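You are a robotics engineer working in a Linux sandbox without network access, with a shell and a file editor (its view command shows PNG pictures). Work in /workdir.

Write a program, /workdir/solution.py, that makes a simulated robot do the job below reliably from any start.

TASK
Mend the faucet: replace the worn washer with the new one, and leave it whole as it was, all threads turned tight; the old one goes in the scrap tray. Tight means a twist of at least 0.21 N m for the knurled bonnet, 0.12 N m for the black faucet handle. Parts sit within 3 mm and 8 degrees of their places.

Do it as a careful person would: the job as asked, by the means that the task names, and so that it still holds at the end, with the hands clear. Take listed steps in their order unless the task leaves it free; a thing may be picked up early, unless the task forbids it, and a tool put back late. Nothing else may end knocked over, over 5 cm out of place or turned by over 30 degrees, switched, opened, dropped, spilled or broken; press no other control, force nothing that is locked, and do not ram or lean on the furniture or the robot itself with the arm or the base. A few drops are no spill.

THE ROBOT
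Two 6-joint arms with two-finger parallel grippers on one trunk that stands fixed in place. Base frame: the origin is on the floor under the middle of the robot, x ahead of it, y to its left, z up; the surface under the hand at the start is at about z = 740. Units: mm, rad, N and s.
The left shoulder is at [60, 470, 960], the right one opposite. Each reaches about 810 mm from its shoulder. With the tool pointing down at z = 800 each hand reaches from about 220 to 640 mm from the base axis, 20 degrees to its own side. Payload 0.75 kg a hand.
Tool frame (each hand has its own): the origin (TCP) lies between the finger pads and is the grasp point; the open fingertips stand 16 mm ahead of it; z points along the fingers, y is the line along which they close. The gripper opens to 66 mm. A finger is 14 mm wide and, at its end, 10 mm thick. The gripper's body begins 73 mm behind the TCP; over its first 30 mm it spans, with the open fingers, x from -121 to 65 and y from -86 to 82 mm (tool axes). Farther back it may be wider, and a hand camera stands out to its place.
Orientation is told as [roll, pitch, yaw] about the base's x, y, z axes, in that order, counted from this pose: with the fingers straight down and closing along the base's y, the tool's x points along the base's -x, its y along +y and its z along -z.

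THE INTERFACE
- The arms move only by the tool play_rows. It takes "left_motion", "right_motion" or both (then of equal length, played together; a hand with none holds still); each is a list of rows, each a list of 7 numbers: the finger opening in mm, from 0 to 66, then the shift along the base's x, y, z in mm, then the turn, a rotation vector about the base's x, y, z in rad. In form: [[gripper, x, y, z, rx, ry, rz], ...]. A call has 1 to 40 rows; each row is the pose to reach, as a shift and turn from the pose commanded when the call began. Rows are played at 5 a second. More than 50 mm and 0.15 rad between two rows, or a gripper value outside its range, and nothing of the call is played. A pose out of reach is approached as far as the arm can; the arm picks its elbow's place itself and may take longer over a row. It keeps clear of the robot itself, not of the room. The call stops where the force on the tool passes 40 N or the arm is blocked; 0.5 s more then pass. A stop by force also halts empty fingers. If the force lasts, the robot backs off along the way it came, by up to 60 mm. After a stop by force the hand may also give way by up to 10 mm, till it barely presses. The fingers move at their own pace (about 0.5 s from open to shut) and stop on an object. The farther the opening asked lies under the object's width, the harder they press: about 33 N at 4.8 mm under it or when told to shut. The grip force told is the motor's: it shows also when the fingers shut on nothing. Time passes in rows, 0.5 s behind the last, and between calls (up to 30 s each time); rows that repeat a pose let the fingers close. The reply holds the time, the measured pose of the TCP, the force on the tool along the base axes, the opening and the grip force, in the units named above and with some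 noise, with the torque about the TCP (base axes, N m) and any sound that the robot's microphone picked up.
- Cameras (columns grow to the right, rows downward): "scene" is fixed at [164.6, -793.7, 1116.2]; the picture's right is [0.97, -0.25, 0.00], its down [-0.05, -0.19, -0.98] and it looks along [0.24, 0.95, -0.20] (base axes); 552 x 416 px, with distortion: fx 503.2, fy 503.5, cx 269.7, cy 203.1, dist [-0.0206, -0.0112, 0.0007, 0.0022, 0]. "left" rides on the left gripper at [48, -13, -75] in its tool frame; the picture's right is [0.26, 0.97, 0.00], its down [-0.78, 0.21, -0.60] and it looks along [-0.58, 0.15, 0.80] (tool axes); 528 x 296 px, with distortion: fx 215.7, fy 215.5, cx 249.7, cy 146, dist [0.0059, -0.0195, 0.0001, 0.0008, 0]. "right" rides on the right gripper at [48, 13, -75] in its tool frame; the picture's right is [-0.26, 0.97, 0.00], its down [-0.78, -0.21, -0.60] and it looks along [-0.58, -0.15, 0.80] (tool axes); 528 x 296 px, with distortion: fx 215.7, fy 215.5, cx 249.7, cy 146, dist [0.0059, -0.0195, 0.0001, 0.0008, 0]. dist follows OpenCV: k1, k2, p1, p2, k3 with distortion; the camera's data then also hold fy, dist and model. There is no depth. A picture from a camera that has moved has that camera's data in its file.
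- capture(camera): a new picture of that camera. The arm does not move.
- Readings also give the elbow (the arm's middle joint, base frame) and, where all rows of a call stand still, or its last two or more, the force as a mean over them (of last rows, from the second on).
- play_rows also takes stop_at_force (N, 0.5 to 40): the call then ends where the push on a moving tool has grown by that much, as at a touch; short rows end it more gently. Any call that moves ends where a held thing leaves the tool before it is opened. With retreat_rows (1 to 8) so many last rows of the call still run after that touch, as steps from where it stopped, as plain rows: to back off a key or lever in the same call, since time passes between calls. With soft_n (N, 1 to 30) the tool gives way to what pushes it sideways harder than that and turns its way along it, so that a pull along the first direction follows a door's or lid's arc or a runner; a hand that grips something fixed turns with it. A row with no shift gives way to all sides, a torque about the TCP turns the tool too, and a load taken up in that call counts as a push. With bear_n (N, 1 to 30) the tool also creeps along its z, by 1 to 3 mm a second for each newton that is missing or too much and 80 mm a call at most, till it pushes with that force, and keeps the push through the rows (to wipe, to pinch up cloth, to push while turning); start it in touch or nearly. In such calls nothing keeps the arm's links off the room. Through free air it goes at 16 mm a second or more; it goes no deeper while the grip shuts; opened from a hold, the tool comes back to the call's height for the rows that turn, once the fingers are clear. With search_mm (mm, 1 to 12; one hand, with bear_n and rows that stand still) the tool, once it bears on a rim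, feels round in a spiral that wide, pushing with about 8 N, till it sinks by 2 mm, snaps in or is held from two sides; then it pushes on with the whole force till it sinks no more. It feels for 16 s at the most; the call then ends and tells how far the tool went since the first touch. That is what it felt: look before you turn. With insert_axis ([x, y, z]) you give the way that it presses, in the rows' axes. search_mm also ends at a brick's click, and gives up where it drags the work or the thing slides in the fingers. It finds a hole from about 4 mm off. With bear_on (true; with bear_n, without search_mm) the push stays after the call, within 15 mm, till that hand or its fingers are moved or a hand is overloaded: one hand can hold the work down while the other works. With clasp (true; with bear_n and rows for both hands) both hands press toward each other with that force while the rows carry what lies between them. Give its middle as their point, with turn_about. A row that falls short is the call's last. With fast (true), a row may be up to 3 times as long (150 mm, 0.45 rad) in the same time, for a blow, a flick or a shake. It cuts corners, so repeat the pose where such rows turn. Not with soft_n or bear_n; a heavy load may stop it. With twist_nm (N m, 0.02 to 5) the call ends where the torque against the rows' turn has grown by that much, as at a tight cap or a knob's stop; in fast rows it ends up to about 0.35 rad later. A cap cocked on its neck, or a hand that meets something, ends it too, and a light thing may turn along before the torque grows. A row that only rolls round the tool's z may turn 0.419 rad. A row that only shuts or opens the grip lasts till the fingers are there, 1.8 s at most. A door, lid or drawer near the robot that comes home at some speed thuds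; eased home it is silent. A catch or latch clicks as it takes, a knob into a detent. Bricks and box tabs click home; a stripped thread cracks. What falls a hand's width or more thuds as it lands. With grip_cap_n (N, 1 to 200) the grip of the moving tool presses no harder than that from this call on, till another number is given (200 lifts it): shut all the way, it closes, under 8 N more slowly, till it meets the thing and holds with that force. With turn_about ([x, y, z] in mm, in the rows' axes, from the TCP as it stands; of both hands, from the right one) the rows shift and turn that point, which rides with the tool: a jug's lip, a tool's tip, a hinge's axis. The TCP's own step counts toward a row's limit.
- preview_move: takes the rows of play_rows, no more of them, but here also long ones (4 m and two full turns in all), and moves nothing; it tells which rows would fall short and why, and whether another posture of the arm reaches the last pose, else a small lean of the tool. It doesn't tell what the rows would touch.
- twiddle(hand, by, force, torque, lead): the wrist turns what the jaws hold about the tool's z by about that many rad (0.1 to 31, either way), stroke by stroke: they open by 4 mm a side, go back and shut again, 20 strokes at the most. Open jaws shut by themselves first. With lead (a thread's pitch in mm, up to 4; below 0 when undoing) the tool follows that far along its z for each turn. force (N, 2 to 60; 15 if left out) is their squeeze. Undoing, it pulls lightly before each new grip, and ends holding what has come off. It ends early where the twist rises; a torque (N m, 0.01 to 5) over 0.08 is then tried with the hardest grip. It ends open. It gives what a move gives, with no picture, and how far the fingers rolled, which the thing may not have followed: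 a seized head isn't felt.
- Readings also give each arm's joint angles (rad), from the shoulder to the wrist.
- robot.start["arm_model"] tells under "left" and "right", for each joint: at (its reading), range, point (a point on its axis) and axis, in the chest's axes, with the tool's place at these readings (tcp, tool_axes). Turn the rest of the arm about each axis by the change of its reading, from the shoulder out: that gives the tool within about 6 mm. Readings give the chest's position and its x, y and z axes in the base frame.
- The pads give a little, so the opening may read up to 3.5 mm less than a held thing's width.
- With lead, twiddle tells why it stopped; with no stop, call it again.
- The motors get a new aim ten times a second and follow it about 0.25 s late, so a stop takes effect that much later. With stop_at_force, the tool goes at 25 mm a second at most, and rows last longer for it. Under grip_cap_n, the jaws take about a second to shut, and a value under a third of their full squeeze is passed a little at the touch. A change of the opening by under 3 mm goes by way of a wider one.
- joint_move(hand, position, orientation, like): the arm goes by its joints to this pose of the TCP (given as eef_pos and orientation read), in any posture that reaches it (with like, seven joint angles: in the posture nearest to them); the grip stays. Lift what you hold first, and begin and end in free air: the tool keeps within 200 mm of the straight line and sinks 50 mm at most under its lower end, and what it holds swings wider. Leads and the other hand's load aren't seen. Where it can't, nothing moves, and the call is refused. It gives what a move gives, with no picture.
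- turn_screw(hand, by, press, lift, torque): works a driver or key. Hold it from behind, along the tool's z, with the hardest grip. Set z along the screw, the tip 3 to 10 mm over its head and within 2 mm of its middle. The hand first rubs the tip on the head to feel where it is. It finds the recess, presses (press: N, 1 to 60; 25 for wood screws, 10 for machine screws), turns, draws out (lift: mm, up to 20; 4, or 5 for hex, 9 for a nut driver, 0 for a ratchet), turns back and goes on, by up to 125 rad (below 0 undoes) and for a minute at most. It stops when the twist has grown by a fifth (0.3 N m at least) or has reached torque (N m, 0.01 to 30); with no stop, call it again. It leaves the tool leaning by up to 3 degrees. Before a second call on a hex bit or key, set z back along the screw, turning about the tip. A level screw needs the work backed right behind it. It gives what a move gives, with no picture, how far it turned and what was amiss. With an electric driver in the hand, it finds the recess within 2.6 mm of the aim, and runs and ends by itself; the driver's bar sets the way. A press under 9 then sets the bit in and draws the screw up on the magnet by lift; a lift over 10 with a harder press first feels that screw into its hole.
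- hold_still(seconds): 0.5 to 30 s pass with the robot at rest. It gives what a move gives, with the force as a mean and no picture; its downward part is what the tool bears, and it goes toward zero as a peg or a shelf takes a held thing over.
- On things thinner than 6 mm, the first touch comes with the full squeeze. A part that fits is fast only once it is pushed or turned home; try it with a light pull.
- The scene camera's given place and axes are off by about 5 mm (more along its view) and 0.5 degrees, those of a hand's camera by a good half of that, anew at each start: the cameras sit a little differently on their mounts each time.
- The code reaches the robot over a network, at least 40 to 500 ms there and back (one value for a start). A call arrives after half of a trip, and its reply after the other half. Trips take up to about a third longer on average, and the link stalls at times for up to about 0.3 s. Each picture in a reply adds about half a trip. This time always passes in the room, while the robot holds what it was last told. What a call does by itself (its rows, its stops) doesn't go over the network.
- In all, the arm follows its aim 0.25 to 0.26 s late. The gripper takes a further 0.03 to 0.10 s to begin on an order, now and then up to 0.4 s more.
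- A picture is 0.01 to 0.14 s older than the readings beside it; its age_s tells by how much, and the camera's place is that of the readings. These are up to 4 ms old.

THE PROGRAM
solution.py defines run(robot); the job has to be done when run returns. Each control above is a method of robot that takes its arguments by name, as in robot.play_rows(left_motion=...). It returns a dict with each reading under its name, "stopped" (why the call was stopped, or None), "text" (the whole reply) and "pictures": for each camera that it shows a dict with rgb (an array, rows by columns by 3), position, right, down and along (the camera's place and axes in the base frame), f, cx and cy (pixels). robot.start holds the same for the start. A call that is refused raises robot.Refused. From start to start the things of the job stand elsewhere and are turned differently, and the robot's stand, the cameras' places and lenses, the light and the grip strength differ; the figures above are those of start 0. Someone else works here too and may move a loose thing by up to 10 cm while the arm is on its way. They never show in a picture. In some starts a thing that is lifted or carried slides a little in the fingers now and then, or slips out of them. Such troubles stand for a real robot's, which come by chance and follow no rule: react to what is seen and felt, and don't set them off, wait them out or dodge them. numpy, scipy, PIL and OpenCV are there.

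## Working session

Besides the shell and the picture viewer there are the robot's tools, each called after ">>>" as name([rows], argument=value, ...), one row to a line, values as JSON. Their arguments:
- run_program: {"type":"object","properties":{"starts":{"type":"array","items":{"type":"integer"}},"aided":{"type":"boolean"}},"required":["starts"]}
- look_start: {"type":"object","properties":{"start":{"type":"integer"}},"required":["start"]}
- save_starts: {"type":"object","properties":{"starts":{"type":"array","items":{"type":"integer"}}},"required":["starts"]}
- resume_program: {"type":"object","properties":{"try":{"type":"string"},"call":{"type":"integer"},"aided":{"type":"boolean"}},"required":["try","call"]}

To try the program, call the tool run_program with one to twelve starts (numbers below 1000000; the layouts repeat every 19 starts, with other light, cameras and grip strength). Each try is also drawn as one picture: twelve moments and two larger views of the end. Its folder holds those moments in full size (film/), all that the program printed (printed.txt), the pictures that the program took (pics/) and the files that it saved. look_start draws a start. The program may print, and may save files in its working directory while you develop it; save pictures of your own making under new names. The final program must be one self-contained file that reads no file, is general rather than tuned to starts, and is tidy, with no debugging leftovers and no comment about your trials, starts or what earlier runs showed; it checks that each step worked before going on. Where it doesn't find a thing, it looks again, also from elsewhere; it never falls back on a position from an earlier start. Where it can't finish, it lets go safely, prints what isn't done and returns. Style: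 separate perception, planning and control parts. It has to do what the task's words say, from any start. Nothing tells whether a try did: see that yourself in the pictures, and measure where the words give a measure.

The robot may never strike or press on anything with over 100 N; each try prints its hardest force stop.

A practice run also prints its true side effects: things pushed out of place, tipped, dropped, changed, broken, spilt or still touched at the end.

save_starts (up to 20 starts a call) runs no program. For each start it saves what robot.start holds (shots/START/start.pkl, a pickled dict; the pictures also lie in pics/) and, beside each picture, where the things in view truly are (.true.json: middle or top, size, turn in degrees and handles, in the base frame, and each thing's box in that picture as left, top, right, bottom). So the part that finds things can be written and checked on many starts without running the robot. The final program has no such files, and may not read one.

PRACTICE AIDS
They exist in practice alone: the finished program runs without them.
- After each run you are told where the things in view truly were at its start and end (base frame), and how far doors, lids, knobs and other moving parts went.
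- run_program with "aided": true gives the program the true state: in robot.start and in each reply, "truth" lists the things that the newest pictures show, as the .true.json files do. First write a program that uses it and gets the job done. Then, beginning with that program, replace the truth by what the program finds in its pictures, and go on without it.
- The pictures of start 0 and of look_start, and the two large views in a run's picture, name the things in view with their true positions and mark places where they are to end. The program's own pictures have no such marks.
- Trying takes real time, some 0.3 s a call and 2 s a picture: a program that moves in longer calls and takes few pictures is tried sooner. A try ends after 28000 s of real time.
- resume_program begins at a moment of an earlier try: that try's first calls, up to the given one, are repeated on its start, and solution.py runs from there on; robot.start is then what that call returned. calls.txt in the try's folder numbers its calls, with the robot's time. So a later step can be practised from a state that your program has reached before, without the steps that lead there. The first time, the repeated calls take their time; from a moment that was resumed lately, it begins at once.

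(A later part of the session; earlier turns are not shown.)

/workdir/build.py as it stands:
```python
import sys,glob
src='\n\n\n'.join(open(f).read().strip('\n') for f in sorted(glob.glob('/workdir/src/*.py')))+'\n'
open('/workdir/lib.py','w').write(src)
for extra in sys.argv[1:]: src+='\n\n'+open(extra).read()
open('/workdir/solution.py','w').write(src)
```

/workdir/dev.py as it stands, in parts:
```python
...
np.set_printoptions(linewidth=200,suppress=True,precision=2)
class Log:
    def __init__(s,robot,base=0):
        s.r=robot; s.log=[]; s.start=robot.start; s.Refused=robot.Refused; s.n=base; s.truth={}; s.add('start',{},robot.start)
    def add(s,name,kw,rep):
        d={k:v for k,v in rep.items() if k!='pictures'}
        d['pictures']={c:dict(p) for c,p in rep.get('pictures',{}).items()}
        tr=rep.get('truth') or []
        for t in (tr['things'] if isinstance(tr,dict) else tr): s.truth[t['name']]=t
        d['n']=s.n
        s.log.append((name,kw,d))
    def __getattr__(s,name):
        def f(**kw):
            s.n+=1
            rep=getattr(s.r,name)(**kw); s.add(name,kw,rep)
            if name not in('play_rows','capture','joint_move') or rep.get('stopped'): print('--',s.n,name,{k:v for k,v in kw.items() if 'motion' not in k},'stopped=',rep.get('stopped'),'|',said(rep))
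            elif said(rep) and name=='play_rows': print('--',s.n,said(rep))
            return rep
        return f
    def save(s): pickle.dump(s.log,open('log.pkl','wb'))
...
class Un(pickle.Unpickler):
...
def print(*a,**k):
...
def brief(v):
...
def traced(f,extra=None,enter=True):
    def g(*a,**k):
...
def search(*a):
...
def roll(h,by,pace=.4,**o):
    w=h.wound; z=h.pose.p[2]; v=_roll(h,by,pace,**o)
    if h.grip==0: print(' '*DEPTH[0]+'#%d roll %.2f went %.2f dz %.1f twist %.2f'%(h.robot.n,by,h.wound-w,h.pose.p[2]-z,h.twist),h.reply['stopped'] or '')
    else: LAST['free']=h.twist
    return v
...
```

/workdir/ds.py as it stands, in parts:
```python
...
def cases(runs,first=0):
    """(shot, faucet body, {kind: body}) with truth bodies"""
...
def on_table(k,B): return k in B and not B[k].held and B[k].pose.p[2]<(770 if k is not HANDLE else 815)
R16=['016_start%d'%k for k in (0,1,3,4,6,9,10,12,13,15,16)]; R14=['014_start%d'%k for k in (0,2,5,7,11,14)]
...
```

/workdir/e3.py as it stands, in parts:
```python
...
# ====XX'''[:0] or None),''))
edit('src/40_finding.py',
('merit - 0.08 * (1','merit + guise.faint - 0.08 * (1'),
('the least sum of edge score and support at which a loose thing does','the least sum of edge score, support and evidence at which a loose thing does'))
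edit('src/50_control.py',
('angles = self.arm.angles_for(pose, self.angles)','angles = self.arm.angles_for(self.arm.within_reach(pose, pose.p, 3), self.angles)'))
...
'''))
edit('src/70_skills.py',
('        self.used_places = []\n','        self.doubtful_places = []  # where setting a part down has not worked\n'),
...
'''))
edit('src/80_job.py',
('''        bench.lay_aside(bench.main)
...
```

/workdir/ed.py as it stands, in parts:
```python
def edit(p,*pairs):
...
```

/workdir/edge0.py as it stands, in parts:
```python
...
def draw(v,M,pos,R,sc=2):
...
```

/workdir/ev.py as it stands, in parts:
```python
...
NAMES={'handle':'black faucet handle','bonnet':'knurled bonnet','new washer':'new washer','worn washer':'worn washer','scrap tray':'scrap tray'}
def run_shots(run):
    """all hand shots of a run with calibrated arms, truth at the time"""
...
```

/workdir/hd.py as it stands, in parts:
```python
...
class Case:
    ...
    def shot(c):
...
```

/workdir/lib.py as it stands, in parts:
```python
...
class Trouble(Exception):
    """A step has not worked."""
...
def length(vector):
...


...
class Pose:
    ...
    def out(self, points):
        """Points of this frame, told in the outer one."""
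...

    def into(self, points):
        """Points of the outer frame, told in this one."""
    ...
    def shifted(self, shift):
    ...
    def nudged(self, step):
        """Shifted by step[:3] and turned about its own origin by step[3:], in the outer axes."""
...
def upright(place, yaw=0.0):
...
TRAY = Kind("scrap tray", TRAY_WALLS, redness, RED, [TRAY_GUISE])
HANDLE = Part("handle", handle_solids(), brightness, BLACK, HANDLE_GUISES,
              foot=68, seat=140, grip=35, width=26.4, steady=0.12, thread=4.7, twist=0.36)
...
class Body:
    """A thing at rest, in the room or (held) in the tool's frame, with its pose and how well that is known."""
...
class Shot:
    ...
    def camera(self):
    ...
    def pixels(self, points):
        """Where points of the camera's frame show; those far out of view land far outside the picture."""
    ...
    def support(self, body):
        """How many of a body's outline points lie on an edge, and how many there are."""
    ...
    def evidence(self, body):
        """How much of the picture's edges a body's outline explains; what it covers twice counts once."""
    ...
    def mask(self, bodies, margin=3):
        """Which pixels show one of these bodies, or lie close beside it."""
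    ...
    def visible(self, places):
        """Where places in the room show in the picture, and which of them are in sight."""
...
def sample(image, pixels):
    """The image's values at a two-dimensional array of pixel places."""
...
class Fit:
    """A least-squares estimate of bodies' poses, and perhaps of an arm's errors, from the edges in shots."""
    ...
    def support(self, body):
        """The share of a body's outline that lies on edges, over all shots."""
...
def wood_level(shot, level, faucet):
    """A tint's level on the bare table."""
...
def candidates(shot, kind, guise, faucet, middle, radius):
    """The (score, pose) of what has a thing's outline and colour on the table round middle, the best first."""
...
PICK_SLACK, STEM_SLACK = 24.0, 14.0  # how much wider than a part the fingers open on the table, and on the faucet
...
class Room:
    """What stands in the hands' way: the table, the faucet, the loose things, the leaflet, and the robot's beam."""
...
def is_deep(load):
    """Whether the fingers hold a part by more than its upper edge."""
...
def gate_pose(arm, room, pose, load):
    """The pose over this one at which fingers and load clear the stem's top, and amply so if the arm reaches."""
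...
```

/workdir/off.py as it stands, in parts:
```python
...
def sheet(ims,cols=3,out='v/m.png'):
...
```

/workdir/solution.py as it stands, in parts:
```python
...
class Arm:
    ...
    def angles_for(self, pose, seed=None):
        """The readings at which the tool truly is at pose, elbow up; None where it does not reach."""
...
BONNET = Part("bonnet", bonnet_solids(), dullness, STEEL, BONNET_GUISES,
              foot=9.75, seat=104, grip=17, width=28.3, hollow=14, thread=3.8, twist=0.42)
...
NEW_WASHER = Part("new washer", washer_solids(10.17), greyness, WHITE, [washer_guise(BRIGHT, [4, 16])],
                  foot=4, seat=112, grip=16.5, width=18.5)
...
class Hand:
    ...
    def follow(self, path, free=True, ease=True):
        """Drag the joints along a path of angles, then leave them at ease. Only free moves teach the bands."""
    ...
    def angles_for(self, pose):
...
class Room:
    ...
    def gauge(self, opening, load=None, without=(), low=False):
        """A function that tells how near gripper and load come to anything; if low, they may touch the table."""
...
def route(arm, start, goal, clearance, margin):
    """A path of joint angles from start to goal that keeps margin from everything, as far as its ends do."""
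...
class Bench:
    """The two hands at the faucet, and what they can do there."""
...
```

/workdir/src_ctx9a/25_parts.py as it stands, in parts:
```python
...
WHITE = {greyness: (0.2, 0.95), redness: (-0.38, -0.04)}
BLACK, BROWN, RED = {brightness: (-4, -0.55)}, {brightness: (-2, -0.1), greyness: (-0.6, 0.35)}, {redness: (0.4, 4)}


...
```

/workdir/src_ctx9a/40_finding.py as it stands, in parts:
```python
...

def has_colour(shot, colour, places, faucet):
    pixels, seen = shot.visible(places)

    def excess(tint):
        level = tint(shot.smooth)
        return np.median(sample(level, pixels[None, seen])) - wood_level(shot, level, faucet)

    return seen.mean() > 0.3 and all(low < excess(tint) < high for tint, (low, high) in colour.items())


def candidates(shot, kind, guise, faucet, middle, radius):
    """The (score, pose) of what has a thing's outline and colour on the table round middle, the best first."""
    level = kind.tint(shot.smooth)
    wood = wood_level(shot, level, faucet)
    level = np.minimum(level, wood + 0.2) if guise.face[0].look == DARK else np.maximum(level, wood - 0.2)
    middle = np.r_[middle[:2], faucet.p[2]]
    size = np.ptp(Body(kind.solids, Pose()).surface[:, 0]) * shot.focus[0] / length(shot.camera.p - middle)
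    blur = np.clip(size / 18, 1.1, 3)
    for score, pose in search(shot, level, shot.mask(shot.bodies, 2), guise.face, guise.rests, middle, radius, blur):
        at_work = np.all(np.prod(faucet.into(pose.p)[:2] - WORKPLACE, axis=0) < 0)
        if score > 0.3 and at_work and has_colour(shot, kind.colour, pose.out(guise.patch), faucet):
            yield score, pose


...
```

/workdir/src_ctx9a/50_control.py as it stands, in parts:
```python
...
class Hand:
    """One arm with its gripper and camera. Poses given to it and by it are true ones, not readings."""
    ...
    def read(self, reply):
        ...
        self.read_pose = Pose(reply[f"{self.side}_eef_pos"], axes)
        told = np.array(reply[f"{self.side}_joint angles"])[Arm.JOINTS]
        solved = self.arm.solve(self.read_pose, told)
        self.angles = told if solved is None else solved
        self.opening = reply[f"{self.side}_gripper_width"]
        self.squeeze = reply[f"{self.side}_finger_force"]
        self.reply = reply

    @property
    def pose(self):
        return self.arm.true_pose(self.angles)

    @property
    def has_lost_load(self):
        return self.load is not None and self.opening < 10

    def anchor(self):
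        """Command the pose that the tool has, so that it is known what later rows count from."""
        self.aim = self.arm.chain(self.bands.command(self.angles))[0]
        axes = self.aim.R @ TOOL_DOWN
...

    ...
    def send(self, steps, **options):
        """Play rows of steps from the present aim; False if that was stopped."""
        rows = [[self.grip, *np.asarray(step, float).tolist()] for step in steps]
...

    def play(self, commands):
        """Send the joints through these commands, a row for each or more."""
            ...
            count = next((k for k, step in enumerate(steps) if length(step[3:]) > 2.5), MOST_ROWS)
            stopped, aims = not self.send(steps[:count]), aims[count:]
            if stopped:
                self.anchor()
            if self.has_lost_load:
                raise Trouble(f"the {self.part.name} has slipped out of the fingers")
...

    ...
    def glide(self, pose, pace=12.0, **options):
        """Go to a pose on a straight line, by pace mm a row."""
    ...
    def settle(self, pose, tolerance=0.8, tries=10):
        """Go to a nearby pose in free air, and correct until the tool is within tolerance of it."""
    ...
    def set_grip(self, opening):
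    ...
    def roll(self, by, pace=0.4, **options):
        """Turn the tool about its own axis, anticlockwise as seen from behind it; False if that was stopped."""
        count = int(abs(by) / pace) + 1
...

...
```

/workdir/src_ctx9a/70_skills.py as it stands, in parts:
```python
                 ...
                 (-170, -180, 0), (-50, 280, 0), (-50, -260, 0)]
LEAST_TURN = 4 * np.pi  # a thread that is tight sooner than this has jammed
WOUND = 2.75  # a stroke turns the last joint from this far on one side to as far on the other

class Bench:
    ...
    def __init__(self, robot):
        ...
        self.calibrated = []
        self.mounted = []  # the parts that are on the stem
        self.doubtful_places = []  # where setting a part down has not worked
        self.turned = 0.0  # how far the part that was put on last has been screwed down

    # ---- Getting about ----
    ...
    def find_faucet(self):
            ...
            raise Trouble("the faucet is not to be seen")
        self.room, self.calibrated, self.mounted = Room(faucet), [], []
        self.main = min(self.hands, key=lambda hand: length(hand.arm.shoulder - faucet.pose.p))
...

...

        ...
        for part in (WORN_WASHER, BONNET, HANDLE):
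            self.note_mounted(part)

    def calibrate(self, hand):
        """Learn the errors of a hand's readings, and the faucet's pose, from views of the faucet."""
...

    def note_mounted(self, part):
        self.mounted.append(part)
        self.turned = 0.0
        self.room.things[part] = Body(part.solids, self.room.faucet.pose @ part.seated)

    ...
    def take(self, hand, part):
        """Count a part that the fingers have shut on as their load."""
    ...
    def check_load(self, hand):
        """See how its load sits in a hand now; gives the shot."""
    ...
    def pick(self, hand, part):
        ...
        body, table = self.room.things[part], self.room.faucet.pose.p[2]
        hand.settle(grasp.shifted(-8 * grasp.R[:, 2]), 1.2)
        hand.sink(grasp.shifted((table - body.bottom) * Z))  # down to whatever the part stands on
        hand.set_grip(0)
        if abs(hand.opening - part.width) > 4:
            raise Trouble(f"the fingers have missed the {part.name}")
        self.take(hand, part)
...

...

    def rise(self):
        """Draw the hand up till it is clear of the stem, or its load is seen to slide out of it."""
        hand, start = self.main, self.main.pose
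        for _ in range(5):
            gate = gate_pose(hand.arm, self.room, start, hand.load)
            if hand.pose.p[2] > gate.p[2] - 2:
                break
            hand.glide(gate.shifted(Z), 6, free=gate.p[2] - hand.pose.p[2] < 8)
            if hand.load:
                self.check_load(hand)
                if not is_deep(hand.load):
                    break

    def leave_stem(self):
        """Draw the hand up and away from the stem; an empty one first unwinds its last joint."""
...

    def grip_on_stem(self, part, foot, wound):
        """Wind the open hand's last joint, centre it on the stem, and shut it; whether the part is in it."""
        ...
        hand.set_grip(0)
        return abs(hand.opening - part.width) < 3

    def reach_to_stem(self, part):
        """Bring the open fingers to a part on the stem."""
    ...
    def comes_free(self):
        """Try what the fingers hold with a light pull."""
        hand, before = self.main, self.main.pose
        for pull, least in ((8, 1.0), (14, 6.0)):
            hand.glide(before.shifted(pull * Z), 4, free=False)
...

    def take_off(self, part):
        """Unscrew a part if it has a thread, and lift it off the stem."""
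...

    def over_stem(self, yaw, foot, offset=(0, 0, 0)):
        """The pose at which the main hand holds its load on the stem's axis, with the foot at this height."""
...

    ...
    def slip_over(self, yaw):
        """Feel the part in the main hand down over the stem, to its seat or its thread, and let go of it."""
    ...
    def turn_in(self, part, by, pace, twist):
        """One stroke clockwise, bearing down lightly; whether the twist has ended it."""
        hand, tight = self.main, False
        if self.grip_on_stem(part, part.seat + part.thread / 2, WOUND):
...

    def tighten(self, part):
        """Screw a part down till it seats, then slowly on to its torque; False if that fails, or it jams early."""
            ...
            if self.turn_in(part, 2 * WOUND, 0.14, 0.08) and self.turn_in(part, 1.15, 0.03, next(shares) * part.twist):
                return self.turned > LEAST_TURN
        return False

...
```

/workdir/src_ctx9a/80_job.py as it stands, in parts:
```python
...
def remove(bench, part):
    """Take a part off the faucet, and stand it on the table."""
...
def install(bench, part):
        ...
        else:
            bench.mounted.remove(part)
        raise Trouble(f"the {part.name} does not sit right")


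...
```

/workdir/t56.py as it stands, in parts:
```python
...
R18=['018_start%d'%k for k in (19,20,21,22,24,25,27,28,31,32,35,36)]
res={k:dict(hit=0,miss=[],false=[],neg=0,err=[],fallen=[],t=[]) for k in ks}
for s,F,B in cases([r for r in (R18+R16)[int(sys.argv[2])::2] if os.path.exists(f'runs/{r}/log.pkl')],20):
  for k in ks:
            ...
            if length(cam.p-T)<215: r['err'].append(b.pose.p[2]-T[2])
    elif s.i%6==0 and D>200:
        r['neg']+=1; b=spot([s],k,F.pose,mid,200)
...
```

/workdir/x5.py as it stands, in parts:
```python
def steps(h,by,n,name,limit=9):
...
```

```bash
cd /workdir && cat > /tmp/e.py <<'E'
import sys; sys.path.insert(0,'/workdir')
from ed import edit
edit('src/50_control.py',
(('''        """Play rows of steps from the present aim; False if that was stopped."""''','''    def play(self, commands):'''),
'''        """Play rows of steps from the present aim; gives why that was stopped, if it was."""
        rows = [[self.grip, *np.asarray(step, float).tolist()] for step in steps]
        self.read(self.robot.play_rows(**{f"{self.side}_motion": rows}, **options))
        self.aim = self.aim.nudged(np.asarray(steps[-1], float))
        stopped = self.reply["stopped"] or ("out of reach" if "out of reach" in self.reply["text"] else "")
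        if stopped:
            self.anchor()
        return stopped

'''),
('''            stopped, aims = not self.send(steps[:count]), aims[count:]
            if stopped:
                self.anchor()
''','''            stopped, aims = self.send(steps[:count]), aims[count:]
'''),
('''anticlockwise as seen from behind it; False if that was stopped."""''','''anticlockwise as seen from behind it; gives why that was stopped."""'''),
('''    def anchor(self):''','''    def grips(self, part):
        return abs(self.opening - part.width) < 3.5

    def anchor(self):'''),
(('''
    @property
    def twist(self):''',None),''))
edit('src/70_skills.py',
('''LEAST_TURN = 4 * np.pi  # a thread that is tight sooner than this has jammed
''','''THREAD_TURN = 6 * np.pi  # how far the threads turn, from taking hold to tight
LEAST_TURN = 0.7 * THREAD_TURN  # a thread that is tight sooner than this has jammed
'''),
('''        self.mounted = []  # the parts that are on the stem
''','''        self.mounted = {}  # the parts that are on the stem, and how far each is screwed down
'''),
('''        self.turned = 0.0  # how far the part that was put on last has been screwed down
''',''),
('''Room(faucet), [], []''','''Room(faucet), [], {}'''),
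('''            self.note_mounted(part)

    def calibrate''','''            self.note_mounted(part, THREAD_TURN)

    def calibrate'''),
('''    def note_mounted(self, part):
        self.mounted.append(part)
        self.turned = 0.0
''','''    def note_mounted(self, part, turned=0.1):
        """Count a part as on the stem; one with a thread may have taken hold there."""
        self.mounted[part] = turned if part.thread else 0.0
'''),
('''        hand.settle(grasp.shifted(-8 * grasp.R[:, 2]), 1.2)
''','''        hand.glide(grasp.shifted(-8 * grasp.R[:, 2]), 5)
        hand.settle(grasp.shifted(-8 * grasp.R[:, 2]), 1.2)
'''),
('''        if abs(hand.opening - part.width) > 4:
''','''        if not hand.grips(part):
'''),
(('''    def rise(self):''','''    def leave_stem'''),
'''    def rise(self):
        """Draw the hand up till it is clear of the stem, or its load is seen to slide out of it."""
        hand, start = self.main, self.main.pose
        for _ in range(5):
            if hand.load and not is_deep(hand.load):
                break
            gate = gate_pose(hand.arm, self.room, start, hand.load)
            if hand.pose.p[2] > gate.p[2] - 2:
                break
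            hand.glide(gate.shifted(Z), 6, free=gate.p[2] - hand.pose.p[2] < 8)
            if hand.load:
                self.check_load(hand)

'''),
('''        return abs(hand.opening - part.width) < 3
''','''        return hand.grips(part)
'''),
('''((8, 1.0), (14, 6.0))''','''((8, 1.0), (14, 4.0))'''),
(('''    def take_off(self, part):''','''    def over_stem'''),
'''    def stroke(self, part, by, pace, **options):
        """Turn the part that the fingers hold on the stem, and count how far; gives why that was stopped."""
        hand, wound = self.main, self.main.wound
        stopped = hand.roll(by, pace, **options)
        self.mounted[part] += wound - hand.wound
        return stopped

    def lift_off(self, part):
        """Lift the part that the fingers hold off the stem; False if it stays there, or has to be put back."""
        hand = self.main
        if not (self.comes_free() and hand.grips(part)):
            self.note_mounted(part)
            return False
        self.room.things[part] = Body(part.solids, upright(hand.pose.p + (part.foot - part.grip) * Z))
        del self.mounted[part]
        self.take(hand, part)
        self.rise()
        if not is_deep(hand.load):
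            self.slip_over(hand.yaw)
            return False
        self.leave_stem()
        return True

    def take_off(self, part):
        """Unscrew a part if it has a thread, and lift it off the stem."""
        hand = self.main
        self.reach_to_stem(part)
        for attempt in range(10):
            screwed = np.clip(self.mounted[part] / THREAD_TURN, 0, 1)
            risen = (1 - screwed) * part.thread if part.thread else (0, 1.5, -1.5)[attempt % 3]
            if self.grip_on_stem(part, part.seat + risen, -WOUND if screwed else 0) and screwed:
                self.stroke(part, 2 * WOUND, 0.3)
            if self.mounted[part] <= 0 and hand.grips(part) and self.lift_off(part):
                return
            hand.set_grip(part.width + STEM_SLACK)
        raise Trouble(f"the {part.name} does not come off")

'''),
(('''        hand, tight = self.main, False''','''    def tighten'''),
'''        hand, stopped = self.main, ""
        if self.grip_on_stem(part, part.seat + part.thread / 2, WOUND):
            hand.glide(hand.pose.shifted(-3 * Z), free=False, ease=False)
            stopped = self.stroke(part, -by, pace, twist_nm=twist)
            if not stopped:
                hand.anchor()
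        hand.set_grip(part.width + STEM_SLACK)
        return "torque" in stopped

'''),
('''return self.turned > LEAST_TURN''','''return self.mounted[part] > LEAST_TURN'''))
edit('src/80_job.py',('''            bench.mounted.remove(part)''','''            del bench.mounted[part]'''))
E
python /tmp/e.py; grep -n "twist\b" src/*.py | head -20; grep -n "squeeze" src/*.py; grep -h "roll -" runs/020_*/dev.txt | head -0; python - <<'E'
import re,glob
for f in sorted(glob.glob('/workdir/runs/020_*/dev.txt')):
    tot=0;out=[]
    for l in open(f):
        m=re.search(r'roll -[\d.]+ went (-?[\d.]+)',l)
        if m: tot-=float(m[1])
        if 'tighten ->' in l: out.append(round(tot,1)); tot=0
    print(f[14:-8],out,end='; ')
E
```

```text
src/25_parts.py:95:    twist: float = 0.0  # the torque with which it is tightened
src/25_parts.py:128:              foot=68, seat=140, grip=35, width=26.4, steady=0.12, thread=4.7, twist=0.36)
src/25_parts.py:130:              foot=9.75, seat=104, grip=17, width=28.3, hollow=14, thread=3.8, twist=0.42)
src/70_skills.py:461:    def turn_in(self, part, by, pace, twist):
src/70_skills.py:462:        """One stroke clockwise, bearing down lightly; whether the twist has ended it."""
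src/70_skills.py:466:            stopped = self.stroke(part, -by, pace, twist_nm=twist)
src/70_skills.py:476:            if self.turn_in(part, 2 * WOUND, 0.14, 0.08) and self.turn_in(part, 1.15, 0.03, next(shares) * part.twist):
src/50_control.py:56:        self.squeeze = reply[f"{self.side}_finger_force"]
020_start20 [19.8, 19.0]; 020_start24 [19.6, 18.9]; 020_start31 [19.7, 19.2]; 020_start38 [19.4, 19.3]; 020_start41 [19.5, 19.1]; 020_start42 [19.3, 19.2]; 020_start45 [19.2, 18.9]; 020_start46 [19.4, 19.2]; 020_start52 [20.1, 19.2]; 020_start54 [19.5, 23.2]; 020_start55 [19.6, 18.9]; 020_start56 [19.6, 19.1]; 
```

```bash
cd /workdir && python - <<'E'
from ed import edit
edit('src/50_control.py',('''        self.squeeze = reply[f"{self.side}_finger_force"]
''',''))
edit('dev.py',('class Log:','''Hand.squeeze=property(lambda h:h.reply[h.side+'_finger_force'])
Hand.twist=property(lambda h:float(np.array(h.reply[h.side+'_torque'])@h.read_pose.R[:,2]))
class Log:'''))
edit('x6.py',("h.reply['stopped'] or '')","v[:50])"))
E
python build.py dev.py x6.py; python lint.py | head; ./f.sh 020_start54 400 469 150 | grep -v "spot\|settle"; sed -n 1,60p t54.py
```

```text
shadows .Arm.seed swing
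unused local .gathered k
unused local .Hull.outline facing
shadows .box x
shadows .box y
shadows .box z
shadows .Lathe.outline side
shadows .handle_solids z
shadows .bonnet_solids z
shadows .washer_guise z
 #408 sink(right <[403. -6.4 915.6] t[0.2 0.4]> 5) -> 3.23 at<[403.9 -5.3 920.8] t[0.6 0.7]> w26.3 f33 F[-10.9, -14.0, -6.7]
#409 tighten(handle)
 #413 grip_on_stem(handle 142.35 2.75) -> True at<[403.7 -5.9 915.8] t[0.3 0.1]> w26.3 f33 F[1.9, 2.1, 0.0]
 #415 roll -5.50 went -5.49 dz -0.5 twist -0.04 
 #419 grip_on_stem(handle 142.35 2.75) -> True at<[403.5 -6. 917.4] t[0.4 0.3]> w26.4 f33 F[12.7, 17.0, 3.3]
 #421 roll -5.50 went -5.49 dz -1.5 twist -0.01 
 #433 grip_on_stem(handle 142.35 2.75) -> True at<[403.1 -6.2 918.7] t[-0.1 0. ]> w26.0 f33 F[3.9, 5.6, 2.4]
 #435 roll -5.50 went -5.49 dz -1.3 twist 0.01 
 #446 grip_on_stem(handle 142.35 2.75) -> True at<[403.2 -6. 918.3] t[-0.1 -0.3]> w26.2 f33 F[3.8, 4.1, 0.4]
 #448 roll -5.50 went -5.49 dz -1.2 twist -0.05 
 #453 grip_on_stem(handle 142.35 2.75) -> True at<[403.7 -5.8 918.4] t[0.3 0.1]> w26.0 f33 F[-10.8, -14.3, -1.4]
-- 455 play_rows {'twist_nm': 0.08} stopped= stopped in row 9 (right hand)
 #455 roll -5.50 went -1.04 dz -0.1 twist 0.25 stopped in row 9 (right hand)
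 #460 grip_on_stem(handle 142.35 2.75) -> True at<[403.2 -6.2 916. ] t[0.3 -0. ]> w26.5 f33 F[4.2, 5.1, -0.2]
-- 462 play_rows {'twist_nm': 0.36} stopped= stopped in row 10 (right hand)
 #462 roll -1.15 went -0.20 dz 0.1 twist 0.14 stopped in row 10 (right hand)
#464 tighten -> True 
#464 leave_stem()
#466 is_seated(handle)
 #468 height_over_seat(handle <[403.4 -5.8 739.7]>) -> 0.92 sup 0.82
#468 is_seated -> True 
CK install_handle 468
#468 lay_aside(right)
CK finish 469
The faucet is mended.
CK end 469
from t53 import *
ims=[]
for run in ('019_start13','019_start18','019_start6'):
    b,S,off=run_shots(run); F=b.room.faucet; L=[]
    for s in S:
        t=s.now.get(NAMES[key])
        if t and 730<t['centre'][2]<760 and s.squeeze<20:
            p=np.array(t['centre'])+off; d=length(s.camera.p-p); s.bodies=[F,s.fingers,b.room.things[TRAY]]
            if 100<d<200 and s.visible(p[None])[1][0] and len(L)<9: L.append(s); P=p
    body=spot(L[:3],k,F.pose,P,50,np.zeros(3)) or Body(k.solids,max(trials(L[:3],k,F.pose,P,50).values(),key=lambda x:x['m'])['pose'])
    print(body.pose.p-P,body.pose.R[:,2])
    for mode in (0,1):
      for s in L:
        u=s.pixels(s.camera.into(P)).round().astype(int); c=(u[0]-32,max(0,u[1]-32),u[0]+32,max(0,u[1]-32)+64)
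        if mode:
            lv=dullness(s.smooth); lv=np.clip((lv-wood_level(s,lv,F.pose)+.2)/1.4,0,1); s.rgb=np.repeat(lv[...,None],3,2)
        ims.append(draw(s,[body] if not mode else [],3,c,gamma=1 if mode else .7))
sheet(ims,9)Traceback (most recent call last):
  File "<stdin>", line 7, in <module>
  File "/workdir/ed.py", line 7, in edit
    assert a in s,(p,a); s=s.replace(a,b)
           ^^^^^^
AssertionError: ('x6.py', "h.reply['stopped'] or '')")
```

```bash
cd /workdir && python - <<'E'
from ed import edit
edit('dev.py',("h.reply['stopped'] or '')","v[:50])"))
E
python build.py dev.py x6.py; cat t53.py; cat x9.py; cat x8.py
```

```text
from ds import *
import glob,sys
key=sys.argv[1]; k={'bonnet':BONNET,'handle':HANDLE,'worn washer':WORN_WASHER}[key]
def trials(shots,kind,faucet,middle,radius):
    T={}
    for shot,(g,guise) in product(shots,enumerate(kind.guises)):
        for (score,pose),(e,end) in product(islice(candidates(shot,kind,guise,faucet,middle,radius),6//len(shots)),enumerate(guise.ends)):
            body=Body(kind.solids,pose@end,(10,10,1.2,0,0,.1)); fit=Fit([body])
            for each in shots: fit.add(each,body)
            x=dict(g=g,e=e,score=score,sup=fit.support(body),ev=np.mean([each.evidence(body) for each in shots]),pose=body.pose); x['m']=score+x['sup']+x['ev']/40
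            a=body.pose.R[:,2]; c=(g,int(a[2]<0) if g==0 else int(a[0]+a[1]*1.3>0))
            if x['m']>T.get(c,{'m':-9})['m']: T[c]=x
    return T
def line(T,k,p):
    best=max(T.values(),key=lambda x:x['m'],default=None)
    return ' '.join('%d%d:%.2f'%(*c,T[c]['m']) for c in sorted(T))+' | '+(best and '%.2f+%.2f ev%.0f %s hd %.0f'%(best['score'],best['sup'],best['ev'],(best['pose'].out(-31*Z if k is HANDLE else 0*Z)-p).round(0),np.degrees(np.arctan2(best['pose'].R[1,2],best['pose'].R[0,2]))) or '')
if __name__=='__main__':
  for run in sorted(glob.glob('runs/019_start*')):
    run=run[5:]; b,S,off=run_shots(run); F=b.room.faucet; L=[]
    for s in S:
        t=s.now.get(NAMES[key])
        if t and 730<t['centre'][2]<760 and s.squeeze<20:
            p=np.array(t['centre'])+off; d=length(s.camera.p-p); s.bodies=[F,s.fingers,b.room.things[TRAY]]
            if 180<d<200 and s.visible(p[None])[1][0] and len(L)<5: L.append(s); P=p; tt=t
    if len(L)>=3:
        for sub in (L[:3],L[-3:]):
            t0=time.time(); T=trials(sub,k,F.pose,P+(7,-9,0),50); print(run[9:],tt['tilt'],tt['yaw'],line(T,k,P),'%.0fs'%(time.time()-t0),flush=True)
NAMES={'handle':'black faucet handle','bonnet':'knurled bonnet','new washer':'new washer','worn washer':'worn washer','scrap tray':'scrap tray'}
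def dropdrill(b):
    h=b.main; rng=np.random.default_rng(int(abs(b.room.faucet.pose.p[0]*1000))%100000); R=b.robot
    off=b.room.faucet.pose.p-np.r_[[t for t in R.start['truth'] if t['name']=='knurled bonnet'][0]['centre'][:2],740]
    for part in (HANDLE,BONNET,WORN_WASHER):
        if part not in b.mounted: continue
        b.use(h); place=b.free_place(part,h); b.take_off(part); cl=b.room.gauge(h.opening,h.load)
        for k in range(300):
            lean=rng.uniform(.4,.9) if part is HANDLE else rng.uniform(.9,1.5)
            pose=tool_pose(place+rng.uniform(60,110)*Z,h.arm.bearing(place)+rng.uniform(-2.4,2.4),lean*rng.choice([-1,1]))
            if h.arm.angles_for(pose) is not None and cl(pose)>20: break
        print('DROP',part.name,brief(pose)); b.travel(h,pose); h.let_go(part.width+PICK_SLACK); R.hold_still(seconds=3)
        h.glide(pose.shifted(-20*pose.R[:,2]+20*Z))
        R.truth.pop(NAMES[part.name]); 
        for s in b.shots(h,part,place,340,3):
            if NAMES[part.name] in R.truth: break
        t=R.truth.get(NAMES[part.name]); print('LANDED',t)
        if not t or t['centre'][2]<730: continue
        p=np.array(t['centre'])+off
        b.room.things[part]=Body([Lathe([(38 if part is HANDLE else 15,-10),(38 if part is HANDLE else 15,14)])],upright(p))
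        list(b.shots(h,part,p,190,5))
        cl=b.room.gauge(h.opening); n=0
        for k in range(100):
            pose=hover_pose(part,tool_pose(p+5*Z,h.arm.bearing(p)+rng.uniform(-2.4,2.4),rng.uniform(-.5,.7)))
            if h.arm.angles_for(pose) is not None and cl(pose)>8:
                b.travel(h,pose); h.look([]); n+=1
                if n==4: break
STEPS[3:]=[('drill',dropdrill)]
_run=run; _persist=persist; BENCH=[None]
def persist(b,step,*things):
    BENCH[0]=b; v=_persist(b,step,*things); ck(b,step.__name__+''.join('_'+t.name for t in things)); return v
for n in 'back_off is_on_stem lay_aside'.split(): setattr(Bench,n,traced(getattr(Bench,n)))
_hp=hover_pose
def hover_pose(part,g):
    if sys._getframe(1).f_code.co_name=='pick': print(' '*DEPTH[0]+'#%d grasp lean %.2f'%(ROBOT[0].n,np.pi-g.tilt))
    return _hp(part,g)
def run(robot):
    r=Log(robot)
    try: _run(r)
    except Exception: oops()
    r.save(); ck(BENCH[0],'end')
    builtins.print(' | '.join(l.strip() for l in open('dev.txt') if l.startswith(('Trouble','Not done','The faucet')))[:500])
DRILL=[0]
def drill(bench):
    rng=np.random.default_rng(DRILL[0]+bench.robot.n)
    while DRILL[0]<5:
        if WORN_WASHER in bench.mounted: bench.take_off(WORN_WASHER)
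        elif not bench.active.load: return
        DRILL[0]+=1; F=bench.room.faucet; e=F.errors.copy(); a=rng.uniform(0,7); off=np.array([np.cos(a),np.sin(a)])*(0,.8,1.3)[DRILL[0]%3]
        print('#%d DRILL'%bench.robot.n,off); F.errors[:2]+=off
        try: bench.put_on()
        finally: F.errors=e
        bench.leave_stem()
STEPS.insert(5,('drill',drill))
```

```bash
cd /workdir && python build.py && cat > t59.py <<'E'
from ds import *
import glob,sys,re,ast
k=HANDLE; g=k.guises[1]
def stats(s,F,mid,r):
    best=None
    for (score,pose),end in product(islice(candidates(s,k,g,F.pose,mid,r),4),g.ends):
        body=Body(k.solids,pose@end,(10,10,1.2,0,0,.1)); fit=Fit([body]); fit.add(s,body)
        m=score+fit.support(body)+s.evidence(body)/40
        if best is None or m>best[0]: best=(m,score,fit.support(body),s.evidence(body),body)
    if not best: return None
    b=best[4]; px,seen=s.visible(b.pose.out([(x,y,z) for z in range(-45,0,2) for x in (-4,0,4) for y in (-4,0,4)]))
    ex=[np.percentile(sample(t(s.smooth),px[None,seen]),p)-wood_level(s,t(s.smooth),F.pose) for t,p in ((brightness,50),(brightness,80),(redness,50),(dullness,50))] if seen.any() else []
    return np.array(list(best[:4])+ex),b
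ims=[]
if sys.argv[1]=='f':
    FP={}
    for f in ('v/t56_0.txt','v/t56_1.txt'):
        t=open(f).read().split('handle hit')[1]
        for r,i,p,tilt in ast.literal_eval(re.search(r'false (\[.*\])',t)[1]): FP.setdefault('01'+r[0]+'_start'+r[1:],{})[i]=p
    for s,F,B in cases(FP,20):
        if s.i in FP[s.run]:
            s.bodies=[F,s.fingers]+[v for kk,v in B.items() if kk is not k or not on_table(k,B)]
            p=F.pose.out(FP[s.run][s.i]); r=stats(s,F,p,45)
            if r: print(s.run,s.i,int(length(s.camera.p-p)),r[0],flush=True); ims.append(draw(s,[r[1]],2,(lambda u:(u[0]-40,u[1]-40,u[0]+40,u[1]+40))(np.clip(s.pixels(s.camera.into(p)),40,s.size-41).astype(int)),gamma=.7))
    sheet(ims,8)
else:
  for run in sorted(glob.glob('runs/019_start*')):
    run=run[5:]; b,S,off=run_shots(run); F=b.room.faucet; n=0
    for s in S:
        t=s.now.get(NAMES['handle'])
        if t and 730<t['centre'][2]<760 and s.squeeze<20:
            p=np.array(t['centre'])+off; d=length(s.camera.p-p); s.bodies=[F,s.fingers,b.room.things[TRAY]]
            if 170<d<400 and s.visible(p[None])[1][0] and (d>210 or n<2) and n<4:
                n+=1; r=stats(s,F,p,45); print(run,s.i,int(d),r and r[0],flush=True)
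E
(OMP_NUM_THREADS=1 timeout 550 python t59.py f > v/a.txt 2>&1 &  OMP_NUM_THREADS=1 timeout 550 python t59.py t > v/b.txt 2>&1; wait); cat v/a.txt; echo; cat v/b.txt
```

```text
018_start27 36 277 [ 1.16  0.5   0.45  8.13 -0.6  -0.32  0.16  0.17]
016_start0 162 315 [ 1.24  0.44  0.56  9.56 -1.44 -1.4  -0.09  1.13]
016_start0 168 245 [ 1.57  0.49  0.71 15.09 -0.96 -0.9   1.12 -0.07]
016_start0 270 213 [ 1.3   0.61  0.49  8.09 -0.93 -0.67  0.05  0.3 ]
016_start0 276 341 [ 1.11  0.43  0.56  4.6  -1.64 -1.52 -0.03  1.04]
016_start3 24 364 [ 1.31  0.64  0.51  6.43 -0.68 -0.55  0.18  0.17]
016_start16 216 283 [ 1.84  0.82  0.68 13.69 -1.28 -1.22 -0.16  1.16]
016_start16 222 225 [ 1.86  0.83  0.65 15.22 -1.35 -1.3  -0.19  1.19]
016_start16 516 287 [ 1.48  0.55  0.68  9.95 -0.73 -0.57  0.07  0.07]
018_start22 126 397 [ 1.31  0.54  0.64  5.35 -1.47 -1.38 -0.17  1.14]
018_start22 192 317 [ 1.26  0.46  0.61  7.79 -0.51 -0.35  0.16  0.13]
018_start22 198 305 [ 1.22  0.43  0.59  7.77 -0.51 -0.32  0.17  0.12]
018_start22 228 316 [ 1.21  0.48  0.55  7.54 -0.5  -0.37  0.16  0.12]
018_start22 264 316 [ 1.23  0.47  0.6   6.32 -0.51 -0.38  0.17  0.11]
018_start22 270 306 [ 1.28  0.48  0.58  8.58 -0.49 -0.35  0.17  0.1 ]
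018_start28 24 281 [ 1.14  0.39  0.62  5.3  -0.34 -0.19  0.02  0.1 ]
018_start28 354 151 [ 1.19  0.38  0.5  12.54 -1.39 -1.3  -0.28  1.27]
018_start32 36 175 [ 1.26  0.7   0.37  7.76 -1.08 -0.88  0.09  0.18]
016_start1 150 186 [ 1.34  0.59  0.44 12.18 -0.78 -0.25  0.02  0.37]
016_start4 36 323 [ 1.28  0.46  0.61  8.2  -0.55 -0.45  0.15  0.17]
016_start4 42 285 [ 0.89  0.34  0.45  4.08 -1.2   0.56 -0.08  0.99]
016_start9 24 282 [ 1.14  0.37  0.63  5.34 -0.38 -0.22  0.02  0.16]
016_start9 36 356 [ 1.47  0.45  0.88  5.53 -0.68 -0.54  0.03  0.32]
016_start15 36 253 [ 1.21  0.55  0.5   6.3  -0.73 -0.55  0.05  0.15]

019_start10 84 334 [ 1.94  0.73  0.74 18.4  -1.26 -1.09 -0.06  0.94]
019_start10 86 188 [ 2.62  0.81  0.8  40.26 -1.25 -1.15 -0.1   1.02]
019_start10 153 215 [ 1.23  0.44  0.54  9.86 -0.84 -0.31  0.03  0.21]
019_start10 155 268 [ 1.35  0.44  0.61 11.77 -0.77 -0.54 -0.07  0.8 ]
019_start11 87 334 [ 1.81  0.66  0.73 16.72 -1.33 -1.22 -0.09  1.04]
019_start11 89 191 [ 2.04  0.46  0.75 33.15 -1.04 -0.82 -0.08  0.96]
019_start11 168 262 [ 2.44  0.73  0.87 33.46 -1.45 -1.34 -0.27  1.19]
019_start11 206 327 [ 1.95  0.65  0.9  16.12 -1.27 -1.16 -0.07  1.01]
019_start13 86 323 [ 1.71  0.62  0.71 15.38 -1.16 -0.88 -0.13  0.98]
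019_start13 88 190 [ 2.28  0.64  0.74 35.85 -1.22 -1.05 -0.09  0.97]
019_start13 106 238 [ 0.89  0.36  0.43  3.67 -0.9  -0.76 -0.06  0.93]
019_start13 149 329 [ 1.68  0.54  0.66 19.28 -0.96 -0.82 -0.06  0.91]
019_start14 85 332 [ 1.66  0.54  0.75 15.05 -1.49 -1.07 -0.07  1.04]
019_start14 87 188 [ 2.5   0.63  0.82 41.61 -1.28 -0.83 -0.29  1.21]
019_start14 165 346 [ 1.8   0.65  0.72 17.2  -1.82 -1.63 -0.24  1.25]
019_start14 169 276 [ 1.46  0.66  0.57  8.88 -1.45 -1.29 -0.11  1.05]
019_start17 85 331 [ 1.84  0.5   0.83 20.48 -1.29 -1.15 -0.08  1.  ]
019_start17 87 188 [ 1.29  0.54  0.45 11.8  -1.08 -0.98 -0.06  0.91]
019_start17 106 274 [ 1.72  0.74  0.68 11.65 -0.74 -0.59 -0.1   0.83]
019_start17 146 355 [ 1.64  0.53  0.65 18.44 -1.11 -0.83 -0.05  0.94]
019_start18 93 188 [ 1.65  0.61  0.54 20.31 -1.57 -1.25 -0.1   1.07]
019_start18 95 189 [ 1.65  0.62  0.53 20.03 -1.76 -1.61 -0.01  0.99]
019_start18 165 321 [ 1.58  0.75  0.59  9.53 -1.34 -1.18 -0.09  0.89]
019_start18 167 274 [ 1.43  0.57  0.56 11.92 -1.3  -1.24 -0.06  0.92]
019_start2 89 328 [ 2.14  0.81  0.81 20.36 -1.12 -1.02 -0.02  0.92]
019_start2 91 189 [ 2.61  0.86  0.8  38.01 -1.07 -0.9  -0.02  0.89]
019_start2 151 373 [ 1.8   0.57  1.    9.1  -0.99 -0.86 -0.03  0.92]
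019_start2 155 237 [ 2.18  0.72  0.85 24.66 -0.94 -0.81 -0.03  0.82]
019_start5 84 343 [ 1.76  0.53  0.72 20.43 -1.48 -1.25 -0.22  1.18]
019_start5 86 191 [ 1.43  0.55  0.48 16.01 -1.43 -1.36 -0.16  1.04]
019_start5 147 365 [ 1.79  0.52  0.8  18.72 -1.63 -1.45 -0.16  1.16]
019_start5 151 244 [ 2.28  0.55  0.85 35.39 -1.55 -1.41 -0.24  1.22]
019_start6 86 332 [ 1.88  0.72  0.75 16.62 -1.47 -1.3  -0.16  1.32]
019_start6 88 188 [ 2.43  0.64  0.81 39.2  -1.29 -1.24 -0.26  1.37]
019_start6 107 300 [ 1.55  0.68  0.62  9.83 -1.38 -1.09 -0.11  1.25]
019_start6 153 391 [ 1.68  0.8   0.69  7.55 -1.37 -1.15 -0.13  1.25]
019_start7 92 324 [ 1.77  0.77  0.6  16.03 -1.01 -0.89 -0.17  1.07]
019_start7 94 188 [ 2.37  0.81  0.74 32.66 -0.96 -0.87 -0.19  1.15]
019_start7 161 231 [ 1.66  0.53  0.6  20.85 -0.6  -0.32 -0.2   1.14]
019_start7 163 271 [ 1.94  0.74  0.71 19.47 -1.3  -1.02 -0.12  0.93]
019_start9 91 328 [ 1.98  0.69  0.77 20.67 -1.11 -0.95 -0.07  0.91]
019_start9 93 187 [ 2.68  0.72  0.87 43.6  -1.07 -0.89 -0.07  0.88]
019_start9 112 262 [ 2.1   0.72  0.86 20.76 -0.71 -0.51 -0.08  0.79]
019_start9 151 355 [ 2.    0.71  0.93 14.59 -0.91 -0.77 -0.1   0.85]
```

View /workdir/v/m.png

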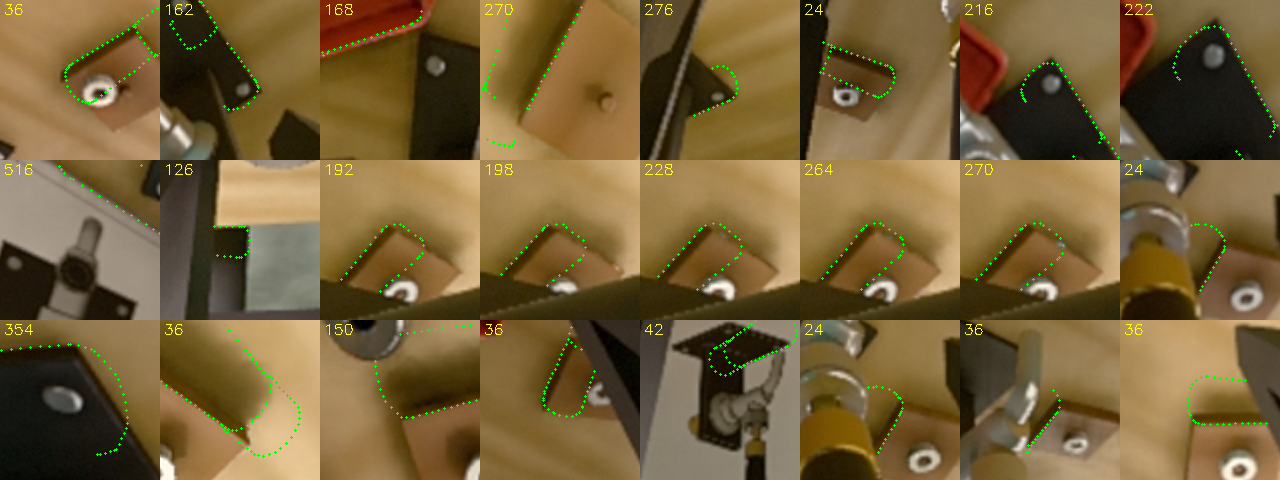

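```bash
cd /workdir && python - <<'E'
from ed import edit
edit('src/25_parts.py',
('''BLACK, BROWN, RED = {brightness: (-4, -0.55)}, {brightness: (-2, -0.1), greyness: (-0.6, 0.35)}, {redness: (0.4, 4)}
''','''BLACK = {brightness: (-4, -0.55), dullness: (0.5, 4)}
BROWN = {brightness: (-2, -0.1), greyness: (-0.6, 0.35)}
RED = {redness: (0.4, 4)}
'''))
edit('src/40_finding.py',
('''def has_colour(shot, colour, places, faucet):
    pixels, seen = shot.visible(places)
''','''def has_colour(shot, mask, colour, places, faucet):
    pixels, seen = shot.visible(places)
    seen &= sample(np.float32(mask), pixels[None])[0] == 0
'''),
('''    return seen.mean() > 0.3 and all(low''','''    return seen.mean() > 0.25 and all(low'''),
('''    blur = np.clip(size / 18, 1.1, 3)
    for score, pose in search(shot, level, shot.mask(shot.bodies, 2), guise.face, guise.rests, middle, radius, blur):
''','''    blur, mask = np.clip(size / 18, 1.1, 3), shot.mask(shot.bodies, 2)
    for score, pose in search(shot, level, mask, guise.face, guise.rests, middle, radius, blur):
'''),
('''has_colour(shot, kind.colour,''','''has_colour(shot, mask, kind.colour,'''))
edit('t56.py',("R18=[","R20=['020_start%d'%k for k in (31,24,20,38,41,42,45,46,52,54,55,56)]\nR18=["),("(R18+R16)","(R20+R18)"),("s.i%6==0","s.i%12==0"))
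E
python build.py; for k in 0 1; do OMP_NUM_THREADS=1 nohup timeout 4000 python t56.py bnht $k > v/t56_$k.txt 2>&1 & done; sed -n 1,200p off.py | head -60
```

```text
import pickle, json, numpy as np, cv2, time, os
from PIL import Image
import lib
from lib import *
np.set_printoptions(linewidth=200,suppress=True,precision=2)
def rd_pose(d,h):
    r,p,y=d[h+'_orientation']; return Pose(d[h+'_eef_pos'],turn(y*Z)@turn(p*Y)@turn(r*X)@TOOL_DOWN)
def mk_arm(s,h): return Arm(s['arm_model'][h],Pose(s['chest position'],np.array(s['chest axes']).T),picture_pose(s['pictures'][h]))
def load(run): return pickle.load(open(f'runs/{run}/log.pkl','rb'))
def shots_of(log,h,arm,bodies=()):
    out=[];last=None
    for i,(n,kw,d) in enumerate(log):
        if 'left_eef_pos' in d: last=d
        if h in d['pictures']:
            q=arm.solve(rd_pose(last,h),np.array(last[h+'_joint angles'])[Arm.JOINTS])
            s=Shot(d['pictures'][h],bodies,arm,q,last[h+'_gripper_width']); s.i=i; s.truth={t['name']:t for t in d.get('truth') or []}; s.opening=last[h+'_gripper_width']; s.pic=d['pictures'][h]; out.append(s)
    return out
def draw(shot,bodies=None,sc=2,crop=None,label=None,gamma=.7):
    im=cv2.resize((255*shot.rgb**gamma).astype(np.uint8),None,fx=sc,fy=sc,interpolation=cv2.INTER_CUBIC)
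    for b in (shot.bodies if bodies is None else bodies):
        if not any(s.look is not None for s in b.solids): continue
        P,n,l=shot.outline(b); u=shot.pixels(shot.relation(b).out(P))
        for p in u[shot.inside(u)]: cv2.circle(im,tuple(int(x) for x in ((p+.5)*sc-.5).round()),1,(0,255,0),-1)
    if crop: im=np.ascontiguousarray(im[crop[1]*sc:crop[3]*sc,crop[0]*sc:crop[2]*sc])
    cv2.putText(im,str(label if label is not None else getattr(shot,'i','')),(3,14),0,.5,(255,255,0))
    return im
def sheet(ims,cols=3,out='v/m.png'):
    h=max(i.shape[0] for i in ims); w=max(i.shape[1] for i in ims); W=np.zeros((h*((len(ims)+cols-1)//cols),w*cols,3),np.uint8)
    for k,i in enumerate(ims): W[h*(k//cols):h*(k//cols)+i.shape[0],w*(k%cols):w*(k%cols)+i.shape[1]]=i
    Image.fromarray(W).save(out)
```

```bash
cd /workdir && cat > x10.py <<'E'
# drill: parts fall out of the fingers on the way; up to two a try
PLAN={}
_travel=Bench.travel
def travel(b,h,pose,margin=20.,without=()):
    caller=sys._getframe(1).f_code.co_name
    if not PLAN:
        rng=np.random.default_rng(int(abs(b.robot.start['right_eef_pos'][0]*10+b.robot.start['left_eef_pos'][1]*1000)))
        opts=[(HANDLE,'set_down'),(HANDLE,'put_on'),(BONNET,'set_down'),(BONNET,'put_on'),(NEW_WASHER,'put_on')]
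        PLAN['rng']=rng; i=rng.integers(2); j=2+rng.integers(3); PLAN['todo']=[opts[i],opts[j]]; print('PLAN',[(p.name,c) for p,c in PLAN['todo']])
    if h.load and (h.part,caller) in PLAN['todo']:
        PLAN['todo'].remove((h.part,caller))
        path=route(h.arm,h.angles,h.arm.angles_for(pose),b.room.gauge(h.opening,h.load,without),margin)
        k=max(1,int(PLAN['rng'].uniform(.05,.95)*len(path))); h.follow(path[:k])
        print('#%d DROP'%b.robot.n,h.part.name,brief(h.pose)); h.set_grip(h.part.width+10); b.robot.hold_still(seconds=2); h.set_grip(0)
    _travel(b,h,pose,margin,without)
Bench.travel=travel
Bench.hover=traced(Bench.hover); Bench.picker=traced(Bench.picker,None,False); plan_setting_=plan_setting
E
python build.py dev.py x6.py x10.py; python -c "import ast;ast.parse(open('solution.py').read())"
```

```text
(no output)
```

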